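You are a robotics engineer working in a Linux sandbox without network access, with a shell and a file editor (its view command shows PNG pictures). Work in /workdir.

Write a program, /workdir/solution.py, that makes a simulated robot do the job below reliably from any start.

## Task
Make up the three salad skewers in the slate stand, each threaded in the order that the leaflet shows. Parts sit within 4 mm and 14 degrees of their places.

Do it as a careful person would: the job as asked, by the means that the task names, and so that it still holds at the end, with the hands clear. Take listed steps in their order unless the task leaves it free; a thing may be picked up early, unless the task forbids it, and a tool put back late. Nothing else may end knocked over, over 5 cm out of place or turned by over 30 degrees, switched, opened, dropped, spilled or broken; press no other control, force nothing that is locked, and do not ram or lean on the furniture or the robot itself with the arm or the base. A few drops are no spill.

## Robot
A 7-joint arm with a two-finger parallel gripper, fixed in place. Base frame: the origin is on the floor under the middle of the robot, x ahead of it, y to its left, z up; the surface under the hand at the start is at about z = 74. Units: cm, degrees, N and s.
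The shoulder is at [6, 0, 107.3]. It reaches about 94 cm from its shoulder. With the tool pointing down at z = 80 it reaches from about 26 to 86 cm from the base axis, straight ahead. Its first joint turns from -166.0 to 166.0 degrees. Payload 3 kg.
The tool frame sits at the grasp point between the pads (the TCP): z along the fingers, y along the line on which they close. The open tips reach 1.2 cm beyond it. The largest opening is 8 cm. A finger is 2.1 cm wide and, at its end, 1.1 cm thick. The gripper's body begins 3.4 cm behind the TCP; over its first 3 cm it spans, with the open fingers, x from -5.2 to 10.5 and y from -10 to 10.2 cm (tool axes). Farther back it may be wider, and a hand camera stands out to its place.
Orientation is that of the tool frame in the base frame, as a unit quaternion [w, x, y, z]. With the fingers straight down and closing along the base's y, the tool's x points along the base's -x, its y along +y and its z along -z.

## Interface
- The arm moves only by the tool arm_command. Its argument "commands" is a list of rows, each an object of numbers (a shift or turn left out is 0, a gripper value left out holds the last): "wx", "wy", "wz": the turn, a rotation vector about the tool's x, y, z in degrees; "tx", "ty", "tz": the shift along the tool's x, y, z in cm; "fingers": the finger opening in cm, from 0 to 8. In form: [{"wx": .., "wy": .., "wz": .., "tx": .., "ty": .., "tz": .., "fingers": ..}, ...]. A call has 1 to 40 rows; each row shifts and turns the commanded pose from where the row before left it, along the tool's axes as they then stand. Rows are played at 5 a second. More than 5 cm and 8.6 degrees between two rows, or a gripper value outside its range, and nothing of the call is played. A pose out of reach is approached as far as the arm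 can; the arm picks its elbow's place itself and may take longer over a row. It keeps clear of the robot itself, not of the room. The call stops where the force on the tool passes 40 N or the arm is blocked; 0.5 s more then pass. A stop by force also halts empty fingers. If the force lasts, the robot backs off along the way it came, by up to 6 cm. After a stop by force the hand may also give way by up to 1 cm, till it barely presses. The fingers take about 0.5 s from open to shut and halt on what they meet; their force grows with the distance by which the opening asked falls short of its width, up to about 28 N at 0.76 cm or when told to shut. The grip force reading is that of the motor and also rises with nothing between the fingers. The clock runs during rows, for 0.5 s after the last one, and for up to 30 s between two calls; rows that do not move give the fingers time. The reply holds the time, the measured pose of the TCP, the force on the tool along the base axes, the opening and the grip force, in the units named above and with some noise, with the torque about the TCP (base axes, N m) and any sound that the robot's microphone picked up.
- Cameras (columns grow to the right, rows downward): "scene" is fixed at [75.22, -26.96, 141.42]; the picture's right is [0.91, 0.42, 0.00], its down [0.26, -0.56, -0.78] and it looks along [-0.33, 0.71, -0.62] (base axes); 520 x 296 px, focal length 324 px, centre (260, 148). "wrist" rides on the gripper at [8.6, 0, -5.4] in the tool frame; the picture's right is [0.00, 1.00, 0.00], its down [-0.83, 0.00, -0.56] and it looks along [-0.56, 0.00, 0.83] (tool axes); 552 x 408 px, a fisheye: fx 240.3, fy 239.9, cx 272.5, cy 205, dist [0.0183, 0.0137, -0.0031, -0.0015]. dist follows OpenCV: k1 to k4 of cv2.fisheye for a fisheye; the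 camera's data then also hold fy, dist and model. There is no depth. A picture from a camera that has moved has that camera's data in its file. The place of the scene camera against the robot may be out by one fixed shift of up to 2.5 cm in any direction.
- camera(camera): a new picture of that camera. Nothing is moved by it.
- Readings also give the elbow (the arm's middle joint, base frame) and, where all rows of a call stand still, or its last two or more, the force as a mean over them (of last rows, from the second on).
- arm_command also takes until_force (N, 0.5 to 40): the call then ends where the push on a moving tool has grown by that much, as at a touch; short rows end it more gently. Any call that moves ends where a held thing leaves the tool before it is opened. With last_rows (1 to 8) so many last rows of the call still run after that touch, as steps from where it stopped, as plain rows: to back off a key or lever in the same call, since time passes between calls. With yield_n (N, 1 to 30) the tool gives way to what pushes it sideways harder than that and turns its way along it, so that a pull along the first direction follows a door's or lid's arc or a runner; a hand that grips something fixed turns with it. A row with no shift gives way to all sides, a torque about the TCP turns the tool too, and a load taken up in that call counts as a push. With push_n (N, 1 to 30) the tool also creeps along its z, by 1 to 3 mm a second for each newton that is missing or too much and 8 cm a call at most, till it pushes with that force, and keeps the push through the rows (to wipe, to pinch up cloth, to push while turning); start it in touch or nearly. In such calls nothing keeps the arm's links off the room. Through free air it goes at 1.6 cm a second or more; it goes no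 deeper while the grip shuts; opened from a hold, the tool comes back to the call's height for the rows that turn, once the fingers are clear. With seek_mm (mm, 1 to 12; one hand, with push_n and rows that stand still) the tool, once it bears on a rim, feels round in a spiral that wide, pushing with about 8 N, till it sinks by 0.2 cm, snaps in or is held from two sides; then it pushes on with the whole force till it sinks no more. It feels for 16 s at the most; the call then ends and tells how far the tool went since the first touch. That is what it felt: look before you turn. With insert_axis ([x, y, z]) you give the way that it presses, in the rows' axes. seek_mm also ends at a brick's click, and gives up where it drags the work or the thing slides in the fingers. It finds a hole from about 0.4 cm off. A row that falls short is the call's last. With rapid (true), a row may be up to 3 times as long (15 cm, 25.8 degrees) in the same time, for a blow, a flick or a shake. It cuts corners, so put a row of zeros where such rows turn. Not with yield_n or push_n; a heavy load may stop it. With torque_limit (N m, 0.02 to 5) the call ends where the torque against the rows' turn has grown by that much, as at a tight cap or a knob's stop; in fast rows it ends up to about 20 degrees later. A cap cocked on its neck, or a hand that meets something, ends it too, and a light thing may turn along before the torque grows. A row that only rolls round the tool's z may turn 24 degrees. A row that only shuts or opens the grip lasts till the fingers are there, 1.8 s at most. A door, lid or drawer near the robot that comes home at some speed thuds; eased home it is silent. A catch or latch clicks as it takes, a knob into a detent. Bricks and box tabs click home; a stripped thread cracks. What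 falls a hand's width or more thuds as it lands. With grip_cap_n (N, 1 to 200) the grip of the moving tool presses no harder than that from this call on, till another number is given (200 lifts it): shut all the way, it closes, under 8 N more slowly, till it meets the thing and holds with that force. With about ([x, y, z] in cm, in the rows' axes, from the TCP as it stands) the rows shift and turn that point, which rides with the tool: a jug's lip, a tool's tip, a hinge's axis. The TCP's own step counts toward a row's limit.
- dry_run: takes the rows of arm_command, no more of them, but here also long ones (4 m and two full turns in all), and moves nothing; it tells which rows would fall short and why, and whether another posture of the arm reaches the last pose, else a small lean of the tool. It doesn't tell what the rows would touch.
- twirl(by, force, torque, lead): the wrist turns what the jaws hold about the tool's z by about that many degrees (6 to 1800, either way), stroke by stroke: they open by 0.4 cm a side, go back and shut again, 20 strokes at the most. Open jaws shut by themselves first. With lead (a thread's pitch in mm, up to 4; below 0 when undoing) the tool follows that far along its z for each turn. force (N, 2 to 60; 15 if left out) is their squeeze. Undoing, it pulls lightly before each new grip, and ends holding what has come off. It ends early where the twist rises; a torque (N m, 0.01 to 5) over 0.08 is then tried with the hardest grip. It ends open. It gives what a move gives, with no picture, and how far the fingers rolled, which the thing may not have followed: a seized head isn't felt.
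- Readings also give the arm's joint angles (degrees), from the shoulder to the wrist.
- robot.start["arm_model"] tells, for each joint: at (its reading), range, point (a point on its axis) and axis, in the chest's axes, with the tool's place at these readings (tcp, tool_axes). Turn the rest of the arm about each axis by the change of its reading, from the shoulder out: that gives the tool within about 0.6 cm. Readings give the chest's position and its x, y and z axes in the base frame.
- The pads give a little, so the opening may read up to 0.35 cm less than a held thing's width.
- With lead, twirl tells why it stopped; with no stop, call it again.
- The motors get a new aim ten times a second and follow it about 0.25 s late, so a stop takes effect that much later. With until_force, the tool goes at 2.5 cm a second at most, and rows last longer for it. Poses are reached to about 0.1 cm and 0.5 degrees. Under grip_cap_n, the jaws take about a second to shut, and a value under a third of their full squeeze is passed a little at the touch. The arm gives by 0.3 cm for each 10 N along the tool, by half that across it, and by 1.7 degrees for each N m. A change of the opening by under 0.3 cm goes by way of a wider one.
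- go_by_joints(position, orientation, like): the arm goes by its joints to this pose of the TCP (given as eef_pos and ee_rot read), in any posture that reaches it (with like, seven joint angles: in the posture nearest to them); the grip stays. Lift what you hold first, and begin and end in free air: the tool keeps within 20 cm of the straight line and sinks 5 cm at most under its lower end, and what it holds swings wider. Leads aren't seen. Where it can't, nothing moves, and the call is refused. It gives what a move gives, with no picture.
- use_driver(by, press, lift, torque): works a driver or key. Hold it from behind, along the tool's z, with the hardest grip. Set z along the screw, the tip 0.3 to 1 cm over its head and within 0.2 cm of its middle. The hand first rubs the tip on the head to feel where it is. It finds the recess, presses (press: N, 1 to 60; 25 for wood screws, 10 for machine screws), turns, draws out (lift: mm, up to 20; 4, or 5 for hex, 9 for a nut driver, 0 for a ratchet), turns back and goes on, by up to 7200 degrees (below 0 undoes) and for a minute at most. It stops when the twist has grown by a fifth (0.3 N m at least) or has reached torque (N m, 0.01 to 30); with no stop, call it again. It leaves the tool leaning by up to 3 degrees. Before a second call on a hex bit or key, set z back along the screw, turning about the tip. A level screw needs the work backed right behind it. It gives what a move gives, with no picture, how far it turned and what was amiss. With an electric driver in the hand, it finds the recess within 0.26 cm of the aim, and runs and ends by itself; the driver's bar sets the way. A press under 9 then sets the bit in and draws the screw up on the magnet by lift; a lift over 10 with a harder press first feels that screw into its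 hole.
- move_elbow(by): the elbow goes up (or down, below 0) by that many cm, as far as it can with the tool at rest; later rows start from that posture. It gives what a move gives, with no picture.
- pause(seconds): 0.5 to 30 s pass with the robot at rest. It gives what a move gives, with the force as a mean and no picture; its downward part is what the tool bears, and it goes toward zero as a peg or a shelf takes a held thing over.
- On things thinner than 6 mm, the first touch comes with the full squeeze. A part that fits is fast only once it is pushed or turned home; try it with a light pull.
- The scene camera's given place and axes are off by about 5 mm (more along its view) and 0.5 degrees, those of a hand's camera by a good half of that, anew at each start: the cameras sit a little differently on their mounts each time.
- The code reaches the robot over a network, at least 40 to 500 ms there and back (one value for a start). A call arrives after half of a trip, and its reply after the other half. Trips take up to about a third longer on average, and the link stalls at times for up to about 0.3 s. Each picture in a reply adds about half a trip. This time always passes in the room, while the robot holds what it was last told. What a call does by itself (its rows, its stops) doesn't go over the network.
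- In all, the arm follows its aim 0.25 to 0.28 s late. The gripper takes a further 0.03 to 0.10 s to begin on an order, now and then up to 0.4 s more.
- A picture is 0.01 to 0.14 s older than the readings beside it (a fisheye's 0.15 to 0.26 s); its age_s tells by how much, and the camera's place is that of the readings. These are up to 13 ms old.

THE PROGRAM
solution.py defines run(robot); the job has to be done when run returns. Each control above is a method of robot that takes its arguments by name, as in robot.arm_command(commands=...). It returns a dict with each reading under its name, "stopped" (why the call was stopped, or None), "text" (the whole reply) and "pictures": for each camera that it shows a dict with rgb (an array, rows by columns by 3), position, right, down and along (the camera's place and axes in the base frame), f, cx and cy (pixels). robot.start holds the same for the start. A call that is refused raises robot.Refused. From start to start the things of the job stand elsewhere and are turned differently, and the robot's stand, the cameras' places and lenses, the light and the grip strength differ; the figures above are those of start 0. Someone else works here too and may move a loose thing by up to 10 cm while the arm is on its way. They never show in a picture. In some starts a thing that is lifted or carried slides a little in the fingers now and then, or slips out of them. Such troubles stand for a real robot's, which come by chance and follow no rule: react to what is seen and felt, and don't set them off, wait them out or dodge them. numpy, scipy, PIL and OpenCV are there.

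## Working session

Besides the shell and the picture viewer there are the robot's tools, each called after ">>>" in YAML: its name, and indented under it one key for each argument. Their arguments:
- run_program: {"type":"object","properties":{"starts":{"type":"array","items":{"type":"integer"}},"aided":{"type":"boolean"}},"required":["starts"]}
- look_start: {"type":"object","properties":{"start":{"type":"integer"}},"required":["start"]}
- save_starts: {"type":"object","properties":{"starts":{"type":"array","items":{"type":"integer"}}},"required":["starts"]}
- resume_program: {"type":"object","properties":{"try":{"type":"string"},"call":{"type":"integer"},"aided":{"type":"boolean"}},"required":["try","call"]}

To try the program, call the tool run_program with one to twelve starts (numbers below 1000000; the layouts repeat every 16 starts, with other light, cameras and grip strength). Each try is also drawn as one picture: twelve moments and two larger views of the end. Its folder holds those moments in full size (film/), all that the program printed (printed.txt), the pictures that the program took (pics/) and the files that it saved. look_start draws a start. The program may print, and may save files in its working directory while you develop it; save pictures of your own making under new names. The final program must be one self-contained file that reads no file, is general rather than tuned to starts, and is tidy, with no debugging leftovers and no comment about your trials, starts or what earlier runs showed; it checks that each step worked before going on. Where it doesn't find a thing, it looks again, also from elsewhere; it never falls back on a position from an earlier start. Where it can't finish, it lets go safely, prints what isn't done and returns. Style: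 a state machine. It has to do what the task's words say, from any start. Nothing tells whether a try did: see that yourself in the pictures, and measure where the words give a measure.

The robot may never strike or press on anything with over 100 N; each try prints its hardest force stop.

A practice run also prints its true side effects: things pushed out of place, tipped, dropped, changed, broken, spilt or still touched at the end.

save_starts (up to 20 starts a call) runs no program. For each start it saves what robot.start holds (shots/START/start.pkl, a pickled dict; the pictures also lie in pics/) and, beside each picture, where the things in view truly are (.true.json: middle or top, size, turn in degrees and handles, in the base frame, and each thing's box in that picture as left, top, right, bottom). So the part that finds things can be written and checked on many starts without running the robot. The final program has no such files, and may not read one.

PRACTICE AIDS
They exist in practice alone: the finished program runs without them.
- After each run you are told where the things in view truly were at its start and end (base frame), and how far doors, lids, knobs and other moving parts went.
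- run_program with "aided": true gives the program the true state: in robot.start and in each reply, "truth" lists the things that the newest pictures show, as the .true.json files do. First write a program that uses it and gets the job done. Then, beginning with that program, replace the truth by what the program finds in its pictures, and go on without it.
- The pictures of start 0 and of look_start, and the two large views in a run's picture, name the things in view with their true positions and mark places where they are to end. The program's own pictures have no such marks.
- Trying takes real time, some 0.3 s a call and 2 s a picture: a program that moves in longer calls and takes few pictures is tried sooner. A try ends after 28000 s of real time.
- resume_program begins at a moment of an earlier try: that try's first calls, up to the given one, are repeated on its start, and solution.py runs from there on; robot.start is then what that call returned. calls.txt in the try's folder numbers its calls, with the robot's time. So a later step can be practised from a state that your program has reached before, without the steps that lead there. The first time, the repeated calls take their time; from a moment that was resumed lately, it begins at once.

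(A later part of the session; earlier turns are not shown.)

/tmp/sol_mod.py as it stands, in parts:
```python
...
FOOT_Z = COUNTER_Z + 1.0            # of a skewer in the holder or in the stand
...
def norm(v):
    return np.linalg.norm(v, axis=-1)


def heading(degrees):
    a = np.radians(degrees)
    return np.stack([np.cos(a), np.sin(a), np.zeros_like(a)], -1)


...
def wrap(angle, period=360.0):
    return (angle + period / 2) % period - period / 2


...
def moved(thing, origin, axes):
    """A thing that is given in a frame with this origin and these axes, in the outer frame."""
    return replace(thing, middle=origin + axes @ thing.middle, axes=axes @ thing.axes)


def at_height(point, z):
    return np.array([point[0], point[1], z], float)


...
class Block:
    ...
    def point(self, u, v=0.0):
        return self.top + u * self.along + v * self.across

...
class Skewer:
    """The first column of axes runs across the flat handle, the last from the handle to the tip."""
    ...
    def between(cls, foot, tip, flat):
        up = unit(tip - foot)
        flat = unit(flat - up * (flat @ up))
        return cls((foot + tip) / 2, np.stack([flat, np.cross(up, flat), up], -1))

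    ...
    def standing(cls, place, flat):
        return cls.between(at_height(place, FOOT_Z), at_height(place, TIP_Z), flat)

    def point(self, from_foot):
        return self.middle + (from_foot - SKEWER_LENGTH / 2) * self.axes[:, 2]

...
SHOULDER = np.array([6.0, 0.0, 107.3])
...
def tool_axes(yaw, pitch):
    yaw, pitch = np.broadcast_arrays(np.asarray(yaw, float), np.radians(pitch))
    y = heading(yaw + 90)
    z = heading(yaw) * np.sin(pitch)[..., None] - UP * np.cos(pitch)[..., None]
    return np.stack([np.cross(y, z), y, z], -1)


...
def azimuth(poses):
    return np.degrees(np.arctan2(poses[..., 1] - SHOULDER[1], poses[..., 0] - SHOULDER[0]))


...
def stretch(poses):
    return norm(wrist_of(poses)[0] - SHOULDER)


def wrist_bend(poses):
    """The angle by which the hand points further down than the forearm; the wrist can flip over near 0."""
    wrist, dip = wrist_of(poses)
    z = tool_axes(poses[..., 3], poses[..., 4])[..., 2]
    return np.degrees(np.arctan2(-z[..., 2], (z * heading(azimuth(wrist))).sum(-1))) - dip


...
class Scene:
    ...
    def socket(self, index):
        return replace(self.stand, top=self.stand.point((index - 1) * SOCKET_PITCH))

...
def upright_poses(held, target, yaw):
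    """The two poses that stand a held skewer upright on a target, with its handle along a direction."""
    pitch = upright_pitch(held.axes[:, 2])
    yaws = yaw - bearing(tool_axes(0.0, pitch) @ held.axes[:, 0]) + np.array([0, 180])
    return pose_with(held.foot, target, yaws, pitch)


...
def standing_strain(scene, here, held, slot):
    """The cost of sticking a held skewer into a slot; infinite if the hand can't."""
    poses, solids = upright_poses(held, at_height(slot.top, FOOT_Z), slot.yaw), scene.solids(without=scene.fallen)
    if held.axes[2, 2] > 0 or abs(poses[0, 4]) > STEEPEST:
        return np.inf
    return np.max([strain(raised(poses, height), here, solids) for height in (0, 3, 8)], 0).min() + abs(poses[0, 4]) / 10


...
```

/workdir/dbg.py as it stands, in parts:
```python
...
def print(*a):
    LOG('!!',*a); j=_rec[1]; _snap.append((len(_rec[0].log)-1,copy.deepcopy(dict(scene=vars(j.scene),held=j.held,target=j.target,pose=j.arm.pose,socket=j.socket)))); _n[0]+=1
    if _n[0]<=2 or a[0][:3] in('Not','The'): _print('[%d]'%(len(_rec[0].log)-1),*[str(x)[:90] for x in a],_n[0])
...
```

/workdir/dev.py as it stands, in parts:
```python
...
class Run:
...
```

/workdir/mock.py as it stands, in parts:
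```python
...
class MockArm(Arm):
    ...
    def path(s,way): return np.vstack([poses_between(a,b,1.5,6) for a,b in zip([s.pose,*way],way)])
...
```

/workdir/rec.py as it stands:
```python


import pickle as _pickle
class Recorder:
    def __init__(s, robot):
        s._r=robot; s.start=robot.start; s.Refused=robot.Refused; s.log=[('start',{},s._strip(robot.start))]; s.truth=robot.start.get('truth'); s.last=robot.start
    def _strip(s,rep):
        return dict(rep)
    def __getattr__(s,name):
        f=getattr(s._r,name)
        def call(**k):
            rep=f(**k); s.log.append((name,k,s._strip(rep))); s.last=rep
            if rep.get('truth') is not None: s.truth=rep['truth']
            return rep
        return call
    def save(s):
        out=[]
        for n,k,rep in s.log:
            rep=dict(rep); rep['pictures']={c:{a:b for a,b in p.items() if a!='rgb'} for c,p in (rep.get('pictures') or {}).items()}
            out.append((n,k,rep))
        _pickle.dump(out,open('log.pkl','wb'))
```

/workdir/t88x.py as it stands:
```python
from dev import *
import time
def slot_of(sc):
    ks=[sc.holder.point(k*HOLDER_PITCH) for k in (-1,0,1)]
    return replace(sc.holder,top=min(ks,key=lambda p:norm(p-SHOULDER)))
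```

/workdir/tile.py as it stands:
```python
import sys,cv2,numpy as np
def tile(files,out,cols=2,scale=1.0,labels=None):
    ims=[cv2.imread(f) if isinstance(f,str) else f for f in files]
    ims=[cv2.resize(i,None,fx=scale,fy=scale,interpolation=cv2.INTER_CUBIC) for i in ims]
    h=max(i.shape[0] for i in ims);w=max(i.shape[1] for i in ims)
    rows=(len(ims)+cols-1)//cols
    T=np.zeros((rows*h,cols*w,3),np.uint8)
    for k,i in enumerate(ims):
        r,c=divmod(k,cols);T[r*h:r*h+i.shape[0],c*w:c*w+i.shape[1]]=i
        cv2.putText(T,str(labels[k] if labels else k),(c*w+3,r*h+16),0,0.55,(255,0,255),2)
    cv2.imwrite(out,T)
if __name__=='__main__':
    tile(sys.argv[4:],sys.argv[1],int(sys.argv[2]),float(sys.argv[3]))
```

```bash
cd /workdir && cat > t93.py <<'EOF'
from dev import *
from t88x import slot_of
seen=set()
for d in sorted(glob.glob('runs/04[89]_*')+glob.glob('runs/041_*')+glob.glob('runs/040_*')):
    n=int(d.split('start')[1])%16
    if n in seen or not os.path.exists(d+'/meta.pkl'): continue
    seen.add(n); R=Run(d); sc=Scene(); sc.stand,sc.board,sc.holder=R.stand,R.board,R.holder
    slot=slot_of(sc); sc.spare=[Skewer.standing(sc.holder.point(k*4.5),sc.holder.along) for k in (-1,0,1) if norm(sc.holder.point(k*4.5)-slot.top)>1]
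    out=[]
    for tgt in (slot,sc.socket(0),sc.socket(2)):
      o=[]
      for p0 in (-50,-40,30):
        ax=tool_axes(0.,p0); sg=1 if p0<0 else -1
        s=Skewer.between(np.array([-11.5*sg,0,-.4]),np.array([3.5*sg,0,-.4]),heading(90)); held=moved(s,np.zeros(3),ax.T)
        P=upright_poses(held,at_height(tgt.top,FOOT_Z),tgt.yaw); t=P[:,3]-azimuth(P)
        ok=(t>-95)&(t<185)&(stretch(P)<72)
        o.append('%4.0f(b%4.0f)'%(min(standing_strain(sc,P[0],held,tgt),999),np.where(ok,wrist_bend(P),-99).max()))
      out.append(' '.join(o))
    print('%2d r%3.0f d%4.0f'%(n,norm((slot.top-SHOULDER)[:2]),wrap(slot.yaw-azimuth(slot.top),180)),' | '.join(out))
EOF
python3 t93.py
```

```text
 5 r 71 d -63  999(b  -6)  999(b -20)  999(b -99) |    4(b  95)    6(b 111)  999(b -37) |    4(b  88)    5(b 101)    7(b 115)
14 r 71 d -40   25(b  10)  999(b  -1)  999(b -99) |    5(b  97)   12(b 116)  999(b -29) |    4(b  87)    5(b 101)    7(b 115)
15 r 70 d -80  999(b -13)  999(b -28)  999(b -99) |    4(b  81)    5(b  93)    7(b 105) |    4(b  77)    5(b  89)    7(b 100)
 0 r 61 d -15   24(b  30)    7(b  30)    8(b  85) |    4(b  98)   10(b 116)  999(b -45) |    4(b  93)    5(b 108)    8(b 124)
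 1 r 76 d -29   24(b  28)    7(b  20)  999(b -99) |  999(b  -1)  999(b -15)  999(b -29) |    4(b  98)    8(b 115)  999(b -46)
 2 r 72 d -76  999(b -10)  999(b -25)  999(b -99) |    4(b  92)    6(b 106)   12(b 124) |    4(b  87)    5(b 100)    7(b 114)
 3 r 77 d -50   25(b   9)  999(b  -4)  999(b -99) |  999(b 109)  999(b -20)  999(b -34) |    4(b  95)    6(b 111)  999(b -51)
 4 r 72 d -20   24(b  34)    7(b  30)  999(b -99) |    4(b  90)    5(b 104)   11(b 121) |    4(b  83)    5(b  96)    7(b 108)
 6 r 72 d -19   24(b  36)    7(b  33)  999(b -99) |    4(b  90)    6(b 104)   12(b 121) |    4(b  83)    5(b  96)    7(b 108)
 7 r 71 d -40   25(b  10)  999(b  -0)  999(b -99) |    4(b  81)    5(b  93)    7(b 106) |    4(b  76)    5(b  87)    7(b  99)
 8 r 59 d -48  999(b  -8)  999(b -20)    8(b 113) |   37(b  90)   30(b 104)   19(b 118) |    4(b  86)    5(b  99)    7(b 113)
12 r 71 d -27   24(b  25)    7(b  19)  999(b -99) |    4(b  90)    5(b 104)    7(b 118) |    4(b  86)    5(b  99)    7(b 113)
 9 r 73 d -38   24(b  16)    8(b   5)  999(b -99) |    4(b  98)   10(b 116)  999(b -45) |    4(b  93)    5(b 108)    9(b 125)
10 r 69 d -12   24(b  41)    7(b  41)    8(b  93) |    5(b 102)  999(b -26)  999(b -40) |    4(b  94)    5(b 109)   12(b 127)
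11 r 69 d  -5   24(b  62)    6(b  69)    7(b  79) |  999(b  -8)  999(b -23)  999(b -37) |    5(b 104)  999(b -35)  999(b -49)
13 r 71 d -24   24(b  28)    7(b  22)  999(b -99) |    4(b  92)    6(b 107)   13(b 124) |    4(b  87)    5(b 100)    7(b 114)
```

```bash
cd /workdir; ls; md5sum solution.py final_047.py; wc -l src/*.py; cat mk.sh mkfinal.sh keep.sh
```

```text
cache.pkl
cache.py
cal0.py
collect.py
dbg.py
dev.py
e1.py
e2.py
e3.py
e4.py
e5.py
e6.py
e7.py
e8.py
e9.py
ed.py
final_045.py
final_047.py
geo.py
inject.py
inject2.py
inject3.py
inject3a.py
inject4.py
inject4a.py
inject4b.py
keep.sh
lay
leaf_all.py
lib0.py
mk.sh
mkfinal.sh
mock.py
mock_a.txt
mock_b.txt
pics
rec.py
rect.py
runs
shots
solution.py
src
src_015
src_033
src_035
src_040
src_041
src_044
src_045
src_047
start0
t1.py
t10.py
t11.py
t12.py
t13.py
t14.py
t15.py
t16.py
t17.py
t18.py
t19.py
t2.py
t20.py
t21.py
t22.py
t23.py
t24.py
t25.py
t26.py
t27.py
t28.py
t29.py
t3.py
t30.py
t31.py
t32.py
t33.py
t34.py
t35.py
t36.py
t37.py
t38.py
t39.py
t4.py
t40.py
t41.py
t42.py
t43.py
t44.py
t45.py
t46.py
t47.py
t48.py
t49.py
t5.py
t50.py
t51.py
t52.py
t53.py
t54.py
t55.py
t56.py
t57.py
t58.py
t59.py
t6.py
t60.py
t61.py
t62.py
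t63.py
t64.py
t65.py
t66.py
t67.py
t68.py
t69.py
t7.py
t70.py
t71.py
t72.py
t73.py
t74.py
t75.py
t76.py
t77.py
t78.py
t79.py
t8.py
t80.py
t81.py
t82.py
t83.py
t84.py
t85.py
t86.py
t87.py
t88.py
t88x.py
t89.py
t9.py
t90.py
t91.py
t92.py
t93.py
tile.py
v
87277ab5749d11eb2bbbd0d2372b1749  solution.py
87277ab5749d11eb2bbbd0d2372b1749  final_047.py
   288 src/a_base.py
   108 src/b_stand.py
   119 src/c_survey.py
   347 src/d_fine.py
   147 src/d_lost.py
   258 src/e_arm.py
   350 src/f_plan.py
   606 src/g_job.py
  2223 total
cat src/*.py rec.py "$@" > solution.py
cat src/*.py | grep -v '^ *LOG(' > solution.py
for d in runs/*/pics; do [ -d $d ] && mv $d ${d%pics}pix; done; true
```

```bash
cd /workdir; cat src/g_job.py
```

```text
# ---------------------------------------------------------------- the job

FOOD_GRIP = 10                      # N
TOUCH = 2.5                         # N
EMPTY_GAP = 0.08                    # fingers that shut further hold nothing
MOST_LEAN = 0.25                    # of a finished skewer's top piece from its socket
MOST_TWIST = 8.0                    # of a threaded cube from square to the stand
MOST_TROUBLES = 10                  # on the way to one skewer or piece
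MOST_STATES = 400
STAND_LOOKS = ((-80, 0, 25.5), (-40, -30, 25), (0, -25, 25), (70, -10, 25), (130, 0, 25.5))    # yaw, pitch, distance
SURVEY_LOOKS = ((-19, 0, 97, 70, 0), (-22, 4, 97, 0, 0), (-14, -3, 97, 0, 0), (0, 8, 100, 0, -10),
                (16, -2, 100, 0, 0), (18, 12, 100, 0, -10), (34, 10, 100, 0, -10), (34, -4, 100, 0, 0),
                (46, 4, 100, 0, -10))                           # along and across the stand, z, yaw, pitch
WORK_MIDDLE, WORK_HALF = (15, 13), (50, 29)                     # along and across the stand
SEARCH_COLUMNS, SEARCH_ROWS = range(-28, 57, 12), range(-11, 26, 12)
SOCKET_SEARCH = ((0, 0, 0), (0.15, 0, 0), (-0.15, 0, 0), (0, 0.14, 0), (0, -0.14, 0), (0, 0, 0), (0.15, 0.14, 0),
                 (0.15, -0.14, 0), (-0.15, 0.14, 0), (-0.15, -0.14, 0), (0.3, 0, 0), (-0.3, 0, 0), (0, 0.28, 0),
                 (0, -0.28, 0), (0, 0, 10), (0, 0, -10), (0, 0, 20), (0, 0, -20), (0.45, 0, 0), (-0.45, 0, 0))
SLOT_SEARCH = tuple((*shift, twist) for twists in ((0, 11, -11), (22, -22))
                    for shift in ((0, 0), (0.15, 0), (-0.15, 0), (0, 0.14), (0, -0.14)) for twist in twists)
BORE_SEARCH = ((0, 0, 0), (0.17, 0, 0), (-0.17, 0, 0), (0, 0.15, 0), (0, -0.15, 0), (0.34, 0, 0),
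               (-0.34, 0, 0))                                   # all: shift ahead, shift to the left, twist
ROD_IN_VIEW = np.array([1.5, 0.0, 4.5])                         # a tip's place in the tool frame for a look


class Job:
    """A state machine: each state is a method that gives the next state, or raises Trouble."""

    def __init__(self, robot):
        self.robot = robot
        self.arm = Arm(robot)
        self.scene = Scene()
        self.socket = 0             # that is worked on
        self.target = None          # the piece that is worked on
        self.held = None            # a piece or a skewer, in the tool frame
        self.put_pitch = 0.0        # at which the held piece can be set down
        self.slot = None            # of the holder, from which the held skewer came
        self.lost = None            # where a skewer left the fingers, till it is found
        self.searched = False       # closely, since the last survey
        self.troubles = 0

    def run(self):
        state = self.find_stand
        for _ in range(MOST_STATES):
            try:
                state = state()
            except (Trouble, self.robot.Refused, ValueError, cv2.error) as trouble:     # the last two: a fit broke down
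                print(f"{state.__name__}: {trouble}")
                self.troubles += 1
                state = self.recover
            if state is None or self.troubles > MOST_TROUBLES + (3 if self.held else 0):
                break
        self.finish()

    # ------------------------------------------------------------ moving and looking

    def go(self, goals, above=0.0, openings=None):
        """Go to the first of these poses that the arm can reach, or stop above it; gives its index."""
        arm = self.arm
        arm.raise_elbow()
        for index, goal in enumerate(goals):
            opening = None if openings is None else openings[index]
            load = finger_points(arm.gap, opening or arm.gap)
            if self.held:
                load = np.vstack([load, self.held.balls()])
            way = route(arm.pose, raised(goal, above), self.scene.solids(), load)
            if way and arm.can_follow(way + [goal]):
                arm.follow(way, opening=opening)
                return index
        raise Trouble("no free way for the arm")

    def look_from(self, goals):
        self.go(goals, openings=None if self.held else [8.0] * len(goals))
        return self.arm.look()

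    def free_poses(self, poses, extra_cost=0.0):
        return poses[ranked(poses, strain(poses, self.arm.pose, self.scene.solids()) + extra_cost)]

    def rod_views(self, skewer, row_yaw, pitches, variation):
        """Two views of a standing skewer: first slantwise, then square to its row."""
        for sides in (np.array([35, 145, 215, 325]) + variation, np.array([90, 270])):
            yaw, pitch = combinations(row_yaw + sides, np.array(pitches, float))
            wanted = pose_with(ROD_IN_VIEW, skewer.tip, yaw, pitch)
            poses = within_reach(wanted)
            cost = np.abs(pitch) / 15 + norm(poses - wanted) + np.abs(wrap(yaw - azimuth(poses))) / 100
            yield self.look_from(self.free_poses(poses, cost))

    def look_at_rod(self, skewer, row_yaw, stack=(), pitches=(0, -15, 15)):
        """Measure a standing skewer with a stack of pieces on it; gives it, or None, and the last view."""
        bare_from = HANDLE_LENGTH + 0.4 + sum(piece.kind.height for piece in stack)
        stacked = [piece.solid() for pieces in self.scene.stacks for piece in pieces]
        for variation in (0, -25):
            views, screens = [], []
            for view in self.rod_views(skewer, row_yaw, pitches, variation):
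                views.append(view)
                screens.append(stacked + ([self.arm.in_world(self.held).solid()] if self.held else []))
            measured = measure_skewer(views, skewer, bare_from, screens) or skewer_through(views, skewer, stack)
            if measured:
                break
        return measured, views[-1]

    def lower(self, depth, step):
        """Go down till the hand rests on something; gives how far it went."""
        start = self.arm.position[2]
        for _ in range(5):
            z = self.arm.position[2]
            rest = z - (start - depth)
            if rest < 0.2:
                break
            self.arm.shift(-rest * UP, step, until_force=TOUCH)
            if z - self.arm.position[2] < 0.12:
                break
        return start - self.arm.position[2]

    def lower_to(self, goal, step):
        """Go down to a pose from above it; gives how far short of it the hand stays."""
        self.arm.trim(at_height(goal, self.arm.position[2]), within=0.08)
        depth = self.arm.position[2] - goal[2]
        return depth - self.lower(depth, step)

    def feel_in(self, point, target, pitch, hops, hover, depth, enough):
        """Lower a point of the held thing onto a target, hop by hop, till it sinks in; tells whether it did."""
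        yaw = self.arm.pose[3]
        for ahead, left, twist in hops:
            aim = target + hover * UP + ahead * heading(yaw) + left * heading(yaw + 90)
            self.arm.follow([pose_with(point, aim, yaw + twist, pitch)], step=1.0)
            self.arm.trim(aim, point)
            sunk = self.lower(hover + depth, 0.17) - hover
            LOG("feel", float(ahead), float(left), float(twist), sunk, depth)
            if sunk > enough:
                self.arm.trim(at_height(aim, self.arm.place(point)[2]), point, within=0.1)
                return True
            self.lift(sunk + hover)
            if sunk < -0.7:
                raise Trouble("the held thing touches too early")
        return False

    def pinch_standing(self, skewer):
        yaw, pitch, depth = combinations(bearing(skewer.axes[:, 0]) + ROD_FACETS, np.arange(-35, 11, 5.0), (2.6, 2.1, 1.6))
        poses = pose_with(np.zeros(3), skewer.point(SKEWER_LENGTH - depth[:, None]), yaw, pitch)
        poses = self.free_poses(poses, np.abs(pitch) / 10 - 3 * depth)
        goal = poses[self.go(poses, above=4.0, openings=[2.0] * len(poses))]
        if self.lower_to(goal, 0.5) > 0.4:
            raise Trouble("the hand met something over the skewer")
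        self.arm.trim(goal[:3])
        self.arm.grip(0.0)

    def pull_out(self, skewer):
        if not EMPTY_GAP < self.arm.gap < 0.6:
            raise Trouble("the fingers missed the skewer")
        self.held = self.arm.in_hand(skewer)
        self.lift(6.5)

    def hover_skewer(self, slot):
        """Bring the held skewer upright over a slot, with its handle along it; gives the hand's pitch."""
        if self.troubles or slot is self.slot:
            beside = [upright_poses(self.held, slot.point(0, side), slot.yaw) for side in (1.8, -1.8)]
            self.go(self.free_poses(np.vstack(beside)), above=6.0)
            self.feel_slide(slot.top[2])
        self.go(self.free_poses(upright_poses(self.held, slot.top, slot.yaw)), above=6.0)
        return upright_pitch(self.held.axes[:, 2])

    def feel_slide(self, level):
        """Touch down on a level surface to learn how far the skewer has slid in the fingers."""
        sunk = self.lower(self.arm.place(self.held.foot)[2] - level + 1.5, 0.17)
        slide = self.arm.place(self.held.foot)[2] - level
        LOG("slide", float(slide))
        self.held = replace(self.held, middle=self.held.middle - slide * self.held.axes[:, 2])
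        self.lift(sunk)

    def stick_in(self, slot, pitch, hops):
        if not self.feel_in(self.held.foot, slot.top, pitch, hops, 3.0, slot.top[2] - FOOT_Z, enough=1.1):
            raise Trouble("the handle doesn't find its slot")
        self.let_go(2.5, TIP_Z + 3 - self.arm.position[2])

    def lift(self, height):
        self.arm.follow([raised(self.arm.pose, height)], step=1.5)

    def let_go(self, opening, height):
        if self.arm.gap < EMPTY_GAP:
            raise Trouble("the fingers are empty")
        self.arm.grip(opening, FOOD_GRIP)
        self.held = None
        self.lift(height)

    # ------------------------------------------------------------ states: finding the things

    def wide_views(self):
        yield self.arm.look()
        yield View(self.robot.camera(camera="scene")["pictures"]["scene"])
        for yaw in (45, 70, 20, 95, -5, -30, -55, -80):
            yield self.look_from([pose(at_height(45 * heading(yaw), CLEAR_Z), yaw)])

    def find_stand(self):
        z = COUNTER_Z + PLATE_HEIGHT
        for guess in filter(None, (find_stand(view, z) for view in self.wide_views())):
            views = [self.look_from([looking_at(guess.top, guess.yaw + 90, 0, 30 + self.troubles)])]
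            stand = find_stand(views[0], z)
            if stand:
                break
        else:
            raise Trouble("the stand doesn't show")
        front = stand.yaw + 90 + 5 * self.troubles
        for yaw, pitch, distance in STAND_LOOKS:
            views.append(self.look_from([looking_at(stand.top, front + yaw, pitch, distance)]))
        result = calibrate(views, stand)
        if not result:
            raise Trouble("the stand's sockets don't show plainly")
        self.arm.mount, self.scene.stand = result
        return self.survey

    def survey(self):
        scene, stand = self.scene, self.scene.stand
        front = stand.yaw + 90 + 5 * self.troubles
        views = [self.look_from([within_reach(unwound(pose(at_height(stand.point(u, v), z), front + yaw, pitch)))])
                 for u, v, z, yaw, pitch in SURVEY_LOOKS]
        if None in scene.planted:
            scene.holder = find_block(views[:4], stand.point(-23, 5), stand.yaw + 90, (14, 14, 90), HOLDER_SIZE)
            scene.spare = [Skewer.standing(scene.holder.point(k * HOLDER_PITCH), scene.holder.along)
                           for k in (-1, 0, 1) if scene.holder]
        scene.leaflet = find_leaflet(views[1:2] + views[3:6], stand.point(9, 29), stand.yaw) or scene.leaflet
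        scene.board = find_block(views[2:], stand.point(33, 4), stand.yaw, (13, 13, 30), BOARD_SIZE) or scene.board
        if not scene.is_mapped():
            raise Trouble("the holder, the leaflet or the board doesn't show")
        scene.loose, self.searched = scene.spot(views, stand.point(*WORK_MIDDLE), WORK_HALF), False
        LOG("survey", [(piece.name[:3], round(float(piece.doubt), 2)) for piece in scene.loose])
        return self.choose

    def close_survey(self):
        """Views from low over all of the counter that the arm can reach."""
        scene, views = self.scene, []
        for row, v in enumerate(SEARCH_ROWS):
            for u in SEARCH_COLUMNS[::(-1) ** row]:
                place = scene.stand.point(u + self.troubles, v)
                place[2] = floor_height(place, scene.platforms()) + 1.0
                with contextlib.suppress(Trouble):
                    views.append(self.look_from(lookouts(scene, self.arm.pose, place, views[-1:])))
        if not views:
            raise Trouble("the hand can't get near the counter")
        return views

    def search(self):
        scene, lacking = self.scene, self.scene.lacking()
        seen = scene.spot(self.close_survey(), scene.stand.point(*WORK_MIDDLE), WORK_HALF, perched=True)
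        LOG("search", dict(lacking), [(piece.name[:3], piece.middle, round(float(piece.doubt), 2)) for piece in seen])
        seen = [piece for piece in seen if piece.name in lacking or not is_perched(piece)]
        scene.loose = seen + [old for old in scene.likely() if all(norm(old.middle - new.middle) > 1.5 for new in seen)]
        self.searched = True
        return self.choose

    def choose(self):
        scene = self.scene
        if self.lost is not None and None in scene.planted and (self.troubles < 4 or not scene.spare):
            return self.find_skewer
        if scene.lacking() and not self.searched:
            return self.search
        cramped = [piece for piece in scene.likely() if scene.is_cramped(piece) and not piece.tries]
        if cramped and not any(scene.planted) and self.troubles < 4:
            self.target = cramped[0]        # goes onto the board before any skewer is in the way
            return self.find_piece
        if None in scene.planted:
            self.socket = scene.planted.index(None)
            return self.take_skewer
        last = scene.stacks[self.socket][-1:]
        if last and abs(scene.twist(last[0])) > MOST_TWIST and last[0].tries < 5:
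            return self.square_cube
        heights = [len(stack) for stack in scene.stacks]
        if min(heights) < len(LAYERS):
            self.socket = heights.index(min(heights))
            name = LAYERS[min(heights)][self.socket]
            candidates = [piece for piece in scene.loose if piece.name == name]
            if not candidates:
                raise Trouble(f"no {name} is in sight")
            self.target = min(candidates, key=lambda piece: piece.doubt + 0.2 * piece.tries - 0.4 * is_perched(piece))
            if self.target.tries and self.troubles > 2:
                self.target = scene.neighbour(self.target) or self.target       # goes onto the board to make room
            return self.find_piece
        if False in scene.approved:
            self.socket = scene.approved.index(False)
            return self.inspect
< truncated lines 283-324 >
...   scene = self.scene
        scene.planted[self.socket] = Skewer.standing(scene.socket(self.socket).top, scene.stand.along)
        scene.planted[self.socket], _ = self.look_at_rod(scene.planted[self.socket], scene.stand.yaw)
        if not scene.planted[self.socket]:
            self.lost = scene.socket(self.socket).top
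            raise Trouble("the skewer doesn't stand in its socket")
        self.troubles = 0
        return self.choose

    # ------------------------------------------------------------ states: a skewer that has fallen

    def find_skewer(self):
        """Look round where a skewer left the fingers, from high enough to pass over it if it has landed upright."""
        scene, place = self.scene, at_height(self.lost, COUNTER_Z)
        views = [self.look_from([looking_at(place, yaw + 5 * self.troubles, -10, 31)])
                 for yaw in azimuth(place) + np.arange(-80, 170, 60)]
        LOG("ring", place)
        for guess in spot_skewers(views, place, scene.platforms(), scene.clutter())[:4]:
            with contextlib.suppress(Trouble):
                return self.look_at_fallen(guess)
        raise Trouble("the fallen skewer doesn't show")

    def look_at_fallen(self, guess):
        scene, views = self.scene, []
        scene.fallen = guess
        while len(views) < 3:
            views.append(self.look_from(lookouts(scene, self.arm.pose, guess.point(5.0), views)))
        scene.fallen = measure_fallen(views, guess, scene.platforms(), scene.clutter())
        LOG("near", scene.fallen and scene.fallen.middle, scene.fallen and scene.fallen.axes[:, 2])
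        if not scene.fallen:
            raise Trouble("no skewer shows there")
        return self.take_standing if scene.fallen.is_upright else self.take_lying

    def take_standing(self):
        scene, skewer = self.scene, self.scene.fallen
        is_sunk = skewer.foot[2] < FOOT_Z + 1.2
        in_socket = is_sunk and norm((skewer.foot - scene.socket(self.socket).top)[:2]) < 1
        if in_socket or is_sunk and scene.holder.outside(skewer.foot) < 0:
            self.lost = scene.fallen = None
            return self.check_skewer if in_socket else self.survey
        foot = at_height(skewer.point(SKEWER_LENGTH - 3.5), skewer.foot[2])
        skewer = Skewer.between(foot, foot + SKEWER_LENGTH * UP, skewer.axes[:, 0])
        self.pinch_standing(skewer)
        self.pull_out(skewer)
        self.lost = scene.fallen = None
        return self.return_skewer

    def take_lying(self):
        arm, scene, skewer = self.arm, self.scene, self.scene.fallen
        options = skewer_grasps(scene, arm.pose, skewer, self.slot)
        grasp = options[self.go([g.pose for g in options], above=3.0, openings=[g.opening for g in options])]
        LOG("pick", grasp.pose, grasp.opening, grasp.put_pitch, float((grasp.pose[:3] - skewer.foot) @ skewer.axes[:, 2]))
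        if self.lower_to(raised(grasp.pose, -0.25), 0.2) > 0.65:
            scene.bumps.append(grasp.pose)
            raise Trouble("the fingers met something beside the skewer")
        held = arm.in_hand(skewer)
        arm.grip(0.0)
        LOG("gap", arm.gap, arm.position)
        if not EMPTY_GAP < arm.gap < HANDLE_WIDTH + 0.2:
            scene.bumps.append(grasp.pose)
            arm.grip(grasp.opening)
            raise Trouble("the fingers missed the skewer")
        self.held, self.lost, scene.fallen = held, None, None
        self.lift(3.0)
        return self.return_skewer if np.isnan(grasp.put_pitch) else self.lay_skewer

    def lay_skewer(self):
        """Over the board's edge there is room under the rod for a firm pinch from a slant."""
        arm, scene = self.arm, self.scene
        poses = laying_poses(scene, arm.pose, self.held)
        goal = poses[self.go(poses, above=3.0)]
        LOG("lay", goal)
        if self.lower_to(goal, 0.25) > 1.0:
            scene.bumps.append(goal)
            raise Trouble("the board isn't clear there")
        skewer = arm.in_world(self.held)
        self.lost = skewer.middle
        self.let_go(2.5, 4.0)
        self.troubles += 1
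        return self.look_at_fallen(replace(skewer, middle=at_height(skewer.middle, scene.board.top[2] + ROD_RADIUS)))

    # ------------------------------------------------------------ states: a piece

    def is_due(self, piece):
        """Whether a piece is of the kind that is to be threaded now."""
        return all(self.scene.planted) and piece.name == LAYERS[len(self.scene.stacks[self.socket])][self.socket]

    def find_piece(self):
        scene, guess = self.scene, self.target
        guess.tries += 1
        views = []
        for count in (2, 4):
            while len(views) < count:
                views.append(self.look_from(lookouts(scene, self.arm.pose, guess.middle, views)))
            seen = scene.spot(views, guess.middle, (12, 12), is_perched(guess))
            near = [piece for piece in seen if piece.name == guess.name and norm(piece.middle - guess.middle) < 2]
            piece = near and measure_upright(views, guess.name, near[0].middle)
            if piece or not near:
                break
        else:
            piece = measure_tilted(views, guess.name, near[0].middle)
        scene.note(seen, guess)
        if not near or not piece and near[0].doubt > 0.25:
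            scene.loose.remove(guess)
            LOG("gone", guess.name, guess.middle, near and near[0].doubt)
            return self.choose
        if not piece:
            raise Trouble(f"can't tell how the {guess.name} lies")
        guess.middle, guess.axes, guess.doubt = scene.rested(piece), piece.axes, 0.0
        scene.make_room(guess)
        LOG("piece", guess.name, guess.middle, guess.tilt, len(views), bore_evidence(views, piece))
        return self.take_piece

    def take_piece(self):
        arm, scene, piece = self.arm, self.scene, self.target
        options = grasps(scene, arm.pose, piece)
        grasp = options[self.go([g.pose for g in options], above=4.0, openings=[g.opening for g in options])]
        LOG("grasp", grasp.pose, grasp.opening, grasp.put_pitch)
        view = arm.look()
        if outline_match(view, piece, edge_pixels(view, piece, 0.35), within=5) < 0.3:
            scene.bumps.append(grasp.pose)
            raise Trouble(f"the {piece.name} doesn't show where it was")
        if self.lower_to(grasp.pose, 0.4) > 0.3:
            scene.bumps.append(grasp.pose)
            raise Trouble(f"the fingers met something beside the {piece.name}")
        held = arm.in_hand(piece)
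        arm.grip(0.0, FOOD_GRIP)
        if not (-0.5 if grasp.square else -1.4) < arm.gap - held.width(np.eye(3)[1]) < 0.3 or arm.gap < 0.8:
            arm.grip(grasp.opening, FOOD_GRIP)
            raise Trouble(f"the fingers missed the {piece.name}")
        self.held, self.put_pitch = held, grasp.put_pitch
        scene.loose.remove(piece)
        self.lift(3.0)
        return self.thread if np.isnan(grasp.put_pitch) and self.is_due(piece) else self.set_down

    def set_down(self):
        arm, scene = self.arm, self.scene
        pitch = upright_pitch(self.held.bore) if np.isnan(self.put_pitch) else self.put_pitch
        poses = resting_poses(scene, arm.pose, self.held, pitch)
        goal = poses[self.go(poses, above=3.0)]
        LOG("put", goal)
        if self.lower_to(goal, 0.25) > 1.0:
            scene.loose.append(replace(arm.in_world(self.held), middle=at_height(goal, scene.board.top[2] + 1)))
            raise Trouble("the board isn't clear there")
        self.target = arm.in_world(self.held)
        scene.loose.append(self.target)
        self.let_go(arm.gap + 1.5, 4.0)
        if self.target.tries > 6:
            raise Trouble(f"the {self.target.name} won't stand upright")
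        return self.find_piece if self.is_due(self.target) else self.choose

    def thread(self):
        arm, scene, socket = self.arm, self.scene, self.socket
        name, height = self.held.name, self.held.kind.height
        skewer, view = self.look_at_rod(scene.planted[socket], scene.stand.yaw, scene.stacks[socket],
                                        pitches=[upright_pitch(self.held.bore)])
        held = measure_held(view.relative_to(arm.position, arm.axes), self.held)
        if not skewer or not held:
            raise Trouble(f"the rod or the held {name} doesn't show")
        LOG("rod", skewer.tip - scene.socket(socket).top, "held", self.held.middle, held.middle - self.held.middle, np.degrees(Rotation.from_matrix(held.axes @ self.held.axes.T).as_rotvec()))
        scene.planted[socket], self.held = skewer, held
        mouth, pitch = held.middle + held.bore * height / 2, upright_pitch(held.bore)
        depth = threading_depth(scene, pose_with(mouth, skewer.tip, arm.pose[3], pitch), scene.seat(socket, name))
        if not self.feel_in(mouth, skewer.tip, pitch, BORE_SEARCH, 1.3, depth, enough=height):
            raise Trouble(f"the tip doesn't find the bore of the {name}")
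        self.target = held
        self.let_go(arm.gap + 2.0, TIP_Z + 4 - arm.position[2])
        return self.check_piece

    def check_piece(self):
        scene = self.scene
        seat = scene.seat(self.socket, self.target.name)
        views = [self.arm.look()]
        if coverage(views[0], seat) < 0.5 or self.troubles:
            views = list(self.rod_views(scene.planted[self.socket], scene.stand.yaw, (0, -15, 15), 0))
        LOG("check", np.array([coverage(view, seat) for view in views]))
        if min(coverage(view, seat) for view in views) < 0.45:
            raise Trouble(f"the {seat.name} isn't on its skewer")
        scene.stacks[self.socket].append(measure_cube(views[-1], seat) if seat.kind.shape == "cube" else seat)
        LOG("twist", float(scene.twist(scene.stacks[self.socket][-1])))
        self.troubles = 0
        return self.choose

    def square_cube(self):
        """Pinch a cube that has spun on its way down the rod, so that the pads turn it square again."""
        arm, scene, stack = self.arm, self.scene, self.scene.stacks[self.socket]
        stack[-1].tries += 1
        poses, above = squaring_poses(scene, arm.pose, stack[-1]), TIP_Z + 2 - stack[-1].middle[2]
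        goal = poses[self.go(poses, above, openings=[4.5] * len(poses))]
        LOG("square", goal, goal[:3] - stack[-1].middle, float(wrist_bend(goal)), arm.joints)
        if self.lower_to(goal, 0.4) > 0.3:
            scene.bumps.append(goal)
            raise Trouble("the hand met something beside the skewer")
        arm.grip(0.0, FOOD_GRIP / 2)
        LOG("pinched", arm.gap, arm.joints, arm.look() and "")
        self.let_go(4.5, above)
        arm.untwist()
        *_, view = self.rod_views(scene.planted[self.socket], scene.stand.yaw, (0, -15, 15), 0)
        stack[-1] = measure_cube(view, stack[-1])
        LOG("squared", float(scene.twist(stack[-1])))
        return self.choose

    # ------------------------------------------------------------ states: a finished skewer

    def inspect(self):
        """The top piece is at its height only if all below it are there, and over the socket only if the rod is upright."""
        scene, socket = self.scene, self.scene.socket(self.socket)
        top, skewer = scene.stacks[self.socket][-1], scene.planted[self.socket]
        views = list(self.rod_views(skewer, socket.yaw, (0, -15, 15), -10 * (self.troubles % 3)))
        top = measure_upright(views, top.name, top.middle, with_bore=False)
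        if not top or abs(top.middle[2] - scene.stacks[self.socket][-1].middle[2]) > 0.5:
            raise Trouble("the top piece isn't at its height")
        lean = (top.middle - socket.top) @ socket.across
        LOG("inspect", top.name, float((top.middle - socket.top) @ socket.along), float(lean), float(top.middle[2] - scene.stacks[self.socket][-1].middle[2]))
        if abs(lean) > MOST_LEAN + 0.03 * self.troubles:
            self.troubles += 1
            return self.straighten
        scene.approved[self.socket] = True
        self.troubles = 0
        return self.choose

    def straighten(self):
        """Pinch the tip of a skewer that leans in its socket, so that it stands on its handle again."""
        socket = self.scene.socket(self.socket)
        tip = at_height(socket.top, TIP_Z - 0.2)
        poses = self.free_poses(pose_with(np.zeros(3), tip, socket.yaw + ROD_FACETS, 0.0))
        goal = poses[self.go(poses, above=3.5, openings=[3.5] * len(poses))]
        if self.lower_to(goal, 0.4) > 0.4:
            raise Trouble("the hand met something over the skewer")
        self.arm.trim(goal[:3])
        self.arm.grip(0.0, FOOD_GRIP / 2)
        self.let_go(2.5, 4.0)
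        return self.inspect

    # ------------------------------------------------------------ after a trouble, and the end

    def recover(self):
        arm, scene = self.arm, self.scene
        arm.play([{"tx": 0.0}] * 5)
        slipped, drop = self.held if arm.gap < EMPTY_GAP else None, arm.position
        if slipped or not self.held and arm.gap < 1:
            self.held = None
            arm.grip(2.5)
        arm.rise(TIP_Z + 4)
        arm.untwist()
        over_rod = all(scene.planted) and norm((arm.position - scene.planted[self.socket].tip)[:2]) < 2
        if isinstance(slipped, Piece) and over_rod:
            self.target = slipped           # it may have fallen onto its skewer
            return self.check_piece
        if isinstance(slipped, Skewer):
            self.lost = drop
            return self.find_skewer
        if isinstance(self.held, Skewer):
            if PITCHES[0] - 1 < level_pitch(self.held) < PITCHES[-1] + 1:
                return self.lay_skewer
            return self.plant_skewer if self.troubles % 2 else self.return_skewer
        if self.held:
            return self.set_down
        if not scene.stand:
            return self.find_stand
        return self.survey if slipped or self.troubles % 2 == 0 or not scene.is_mapped() else self.choose

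    def finish(self):
        with contextlib.suppress(Trouble, self.robot.Refused):
            if self.held:
                self.lower(self.arm.position[2] - COUNTER_Z, 0.5)
                self.arm.grip(min(self.arm.gap + 2.0, 8.0))
            self.arm.rise(CLEAR_Z)
        for index, side in enumerate(("left", "middle", "right")):
            missing = ["the skewer"] * (not self.scene.planted[index])
            missing += [layer[index] for layer in LAYERS[len(self.scene.stacks[index]):]]
            if missing:
                print(f"Not done: the {side} socket lacks {', '.join(missing)}.")
            elif not self.scene.approved[index]:
                print(f"Not done: the {side} skewer could not be confirmed complete and upright.")
            elif any(abs(self.scene.twist(piece)) > 1.5 * MOST_TWIST for piece in self.scene.stacks[index]):
                print(f"Not done: the cheese on the {side} skewer isn't square to the stand.")
            else:
                print(f"The {side} skewer is made up.")


def run(robot):
    Job(robot).run()
```

```bash
cd /workdir; sed -n 278,330p src/g_job.py; cat inject4.py inject4b.py; cat t93.py
```

```text
                self.target = scene.neighbour(self.target) or self.target       # goes onto the board to make room
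            return self.find_piece
        if False in scene.approved:
            self.socket = scene.approved.index(False)
            return self.inspect
        return None

    # ------------------------------------------------------------ states: a skewer

    def take_skewer(self):
        scene = self.scene
        if not scene.spare:
            self.lost = scene.holder.top
            raise Trouble("no skewer shows in the holder")
        guess = min(scene.spare, key=lambda skewer: norm(skewer.tip - SHOULDER))
        seen, _ = self.look_at_rod(guess, scene.holder.yaw)
        if not seen:
            scene.spare.remove(guess)
            return self.choose
        skewer = Skewer.standing(seen.point(SKEWER_LENGTH - 3.5), scene.holder.along)    # the pads will set it upright
        self.pinch_standing(skewer)
        scene.spare.remove(guess)
        self.slot = replace(scene.holder, top=at_height(skewer.foot, scene.holder.top[2]))
        self.pull_out(skewer)
        return self.plant_skewer

    def plant_skewer(self):
        arm, socket = self.arm, self.scene.socket(self.socket)
        pitch = self.hover_skewer(socket)
        view = arm.look()
        pixel = plate_pixel(view, self.scene.stand, self.socket)
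        if pixel is None or norm(view.on_level(pixel, socket.top[2]) - socket.top) > 0.3:
            raise Trouble("the socket isn't where it was")
        held = measure_held_skewer(view.relative_to(arm.position, arm.axes), self.held)
        if not held:
            raise Trouble("the held skewer doesn't show")
        LOG("skewer", self.held.foot, held.foot - self.held.foot, held.tip - self.held.tip)
        self.held = held
        self.stick_in(socket, pitch, SOCKET_SEARCH)
        return self.check_skewer

    def return_skewer(self):
        self.stick_in(self.slot, self.hover_skewer(self.slot), SLOT_SEARCH)
        return self.survey if any(self.scene.planted) else self.find_stand

    def check_skewer(self):
        scene = self.scene
        scene.planted[self.socket] = Skewer.standing(scene.socket(self.socket).top, scene.stand.along)
        scene.planted[self.socket], _ = self.look_at_rod(scene.planted[self.socket], scene.stand.yaw)
        if not scene.planted[self.socket]:
            self.lost = scene.socket(self.socket).top
            raise Trouble("the skewer doesn't stand in its socket")
        self.troubles = 0

# development only: drops the first skewer somewhere on its way to the stand; the same place for the same start
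_plain=Recorder.__getattr__; _done=[]; WHICH=[0]
def _injecting(s,name):
    call=_plain(s,name)
    if name!='arm_command': return call
    def wrapped(**k):
        job=_rec[1]; rows=k['commands']
        rng=np.random.default_rng(int(np.asarray(s.start['pictures']['scene']['rgb'],float).sum())%100003)
        if not _done and isinstance(job.held,Skewer) and job.socket==rng.choice(WHICH) and list(k)==['commands'] and len(rows)>4 and job.arm.place(job.held.foot)[2]>79:
            j=int(rng.integers(1,max(2,int(len(rows)*SHARE)-1))); rows=[dict(r) for r in rows[:j+2]]; rows[j]['fingers']=1.2
            call(commands=rows+[{'tx':0.}]*3); rep=dict(call(commands=[{'fingers':0.}]+[{'tx':0.}]*5))
            LOG('INJECT',job.socket,np.array(rep['eef_pos'])); rep['stopped']='injected slip'; _done.append(len(s.log)); return rep
        return call(**k)
    return wrapped
Recorder.__getattr__=_injecting
SHARE=0.7
_choose=Job.choose
def choose(self):
    if _done and self.lost is None and any(l[0]=='camera' for l in _rec[0].log[_done[0]:]) and STOP(self): return None
    return _choose(self)
Job.choose=choose
Job.finish=lambda self:None
STOP=lambda job:True

WHICH[:]=[0,0,0,1,2]; SHARE=1.0
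Job.choose=_choose
class Done(BaseException): pass
def tr(self):
    self.arm.look(); k=[s for s in self.scene.spare+self.scene.planted if s]
    return [(t['centre'],t['yaw'],t['tilt'],round(t['foot_top_z'][1]-t['foot_top_z'][0],1)) for t in _rec[0].truth or [] if t['name']=='steel skewer' and all(norm(np.array(t['centre'])-s.middle)>1 for s in k)]
_stick=Job.stick_in
def stick_in(self,slot,pitch,hops):
    if _done: LOG('hover',float(pitch),self.arm.in_world(self.held).middle,tr(self),float(slot.yaw))
    _stick(self,slot,pitch,hops)
    if _done: LOG('stuck',tr(self)); _print('STUCK'); raise Done()
Job.stick_in=stick_in
_check=Job.check_skewer
def check_skewer(self):
    r=_check(self)
    if _done: _print('CHECKED'); raise Done()
    return r
Job.check_skewer=check_skewer
_survey=Job.survey
def survey(self):
    if _done and self.lost is None: _print('IN HOLDER'); raise Done()
    return _survey(self)
Job.survey=survey
_play=Arm.play
def play(self,rows,**k):
    if _done and (len(_rec[0].log)-_done[0]>230 or _rec[1].troubles>3): _print('GAVE UP'); raise Done()
    return _play(self,rows,**k)
Arm.play=play
_run=Job.run
def jrun(self):
    with contextlib.suppress(Done): _run(self)
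Job.run=jrun
_cr=Scene.is_cramped; Scene.is_cramped=lambda s,p:False
Job.search=lambda self:(setattr(self,'searched',True),self.choose)[1]
from dev import *
from t88x import slot_of
seen=set()
for d in sorted(glob.glob('runs/04[89]_*')+glob.glob('runs/041_*')+glob.glob('runs/040_*')):
    n=int(d.split('start')[1])%16
    if n in seen or not os.path.exists(d+'/meta.pkl'): continue
    seen.add(n); R=Run(d); sc=Scene(); sc.stand,sc.board,sc.holder=R.stand,R.board,R.holder
    slot=slot_of(sc); sc.spare=[Skewer.standing(sc.holder.point(k*4.5),sc.holder.along) for k in (-1,0,1) if norm(sc.holder.point(k*4.5)-slot.top)>1]
    out=[]
    for tgt in (slot,sc.socket(0),sc.socket(2)):
      o=[]
      for p0 in (-50,-40,30):
        ax=tool_axes(0.,p0); sg=1 if p0<0 else -1
        s=Skewer.between(np.array([-11.5*sg,0,-.4]),np.array([3.5*sg,0,-.4]),heading(90)); held=moved(s,np.zeros(3),ax.T)
        P=upright_poses(held,at_height(tgt.top,FOOT_Z),tgt.yaw); t=P[:,3]-azimuth(P)
        ok=(t>-95)&(t<185)&(stretch(P)<72)
        o.append('%4.0f(b%4.0f)'%(min(standing_strain(sc,P[0],held,tgt),999),np.where(ok,wrist_bend(P),-99).max()))
      out.append(' '.join(o))
    print('%2d r%3.0f d%4.0f'%(n,norm((slot.top-SHOULDER)[:2]),wrap(slot.yaw-azimuth(slot.top),180)),' | '.join(out))
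```

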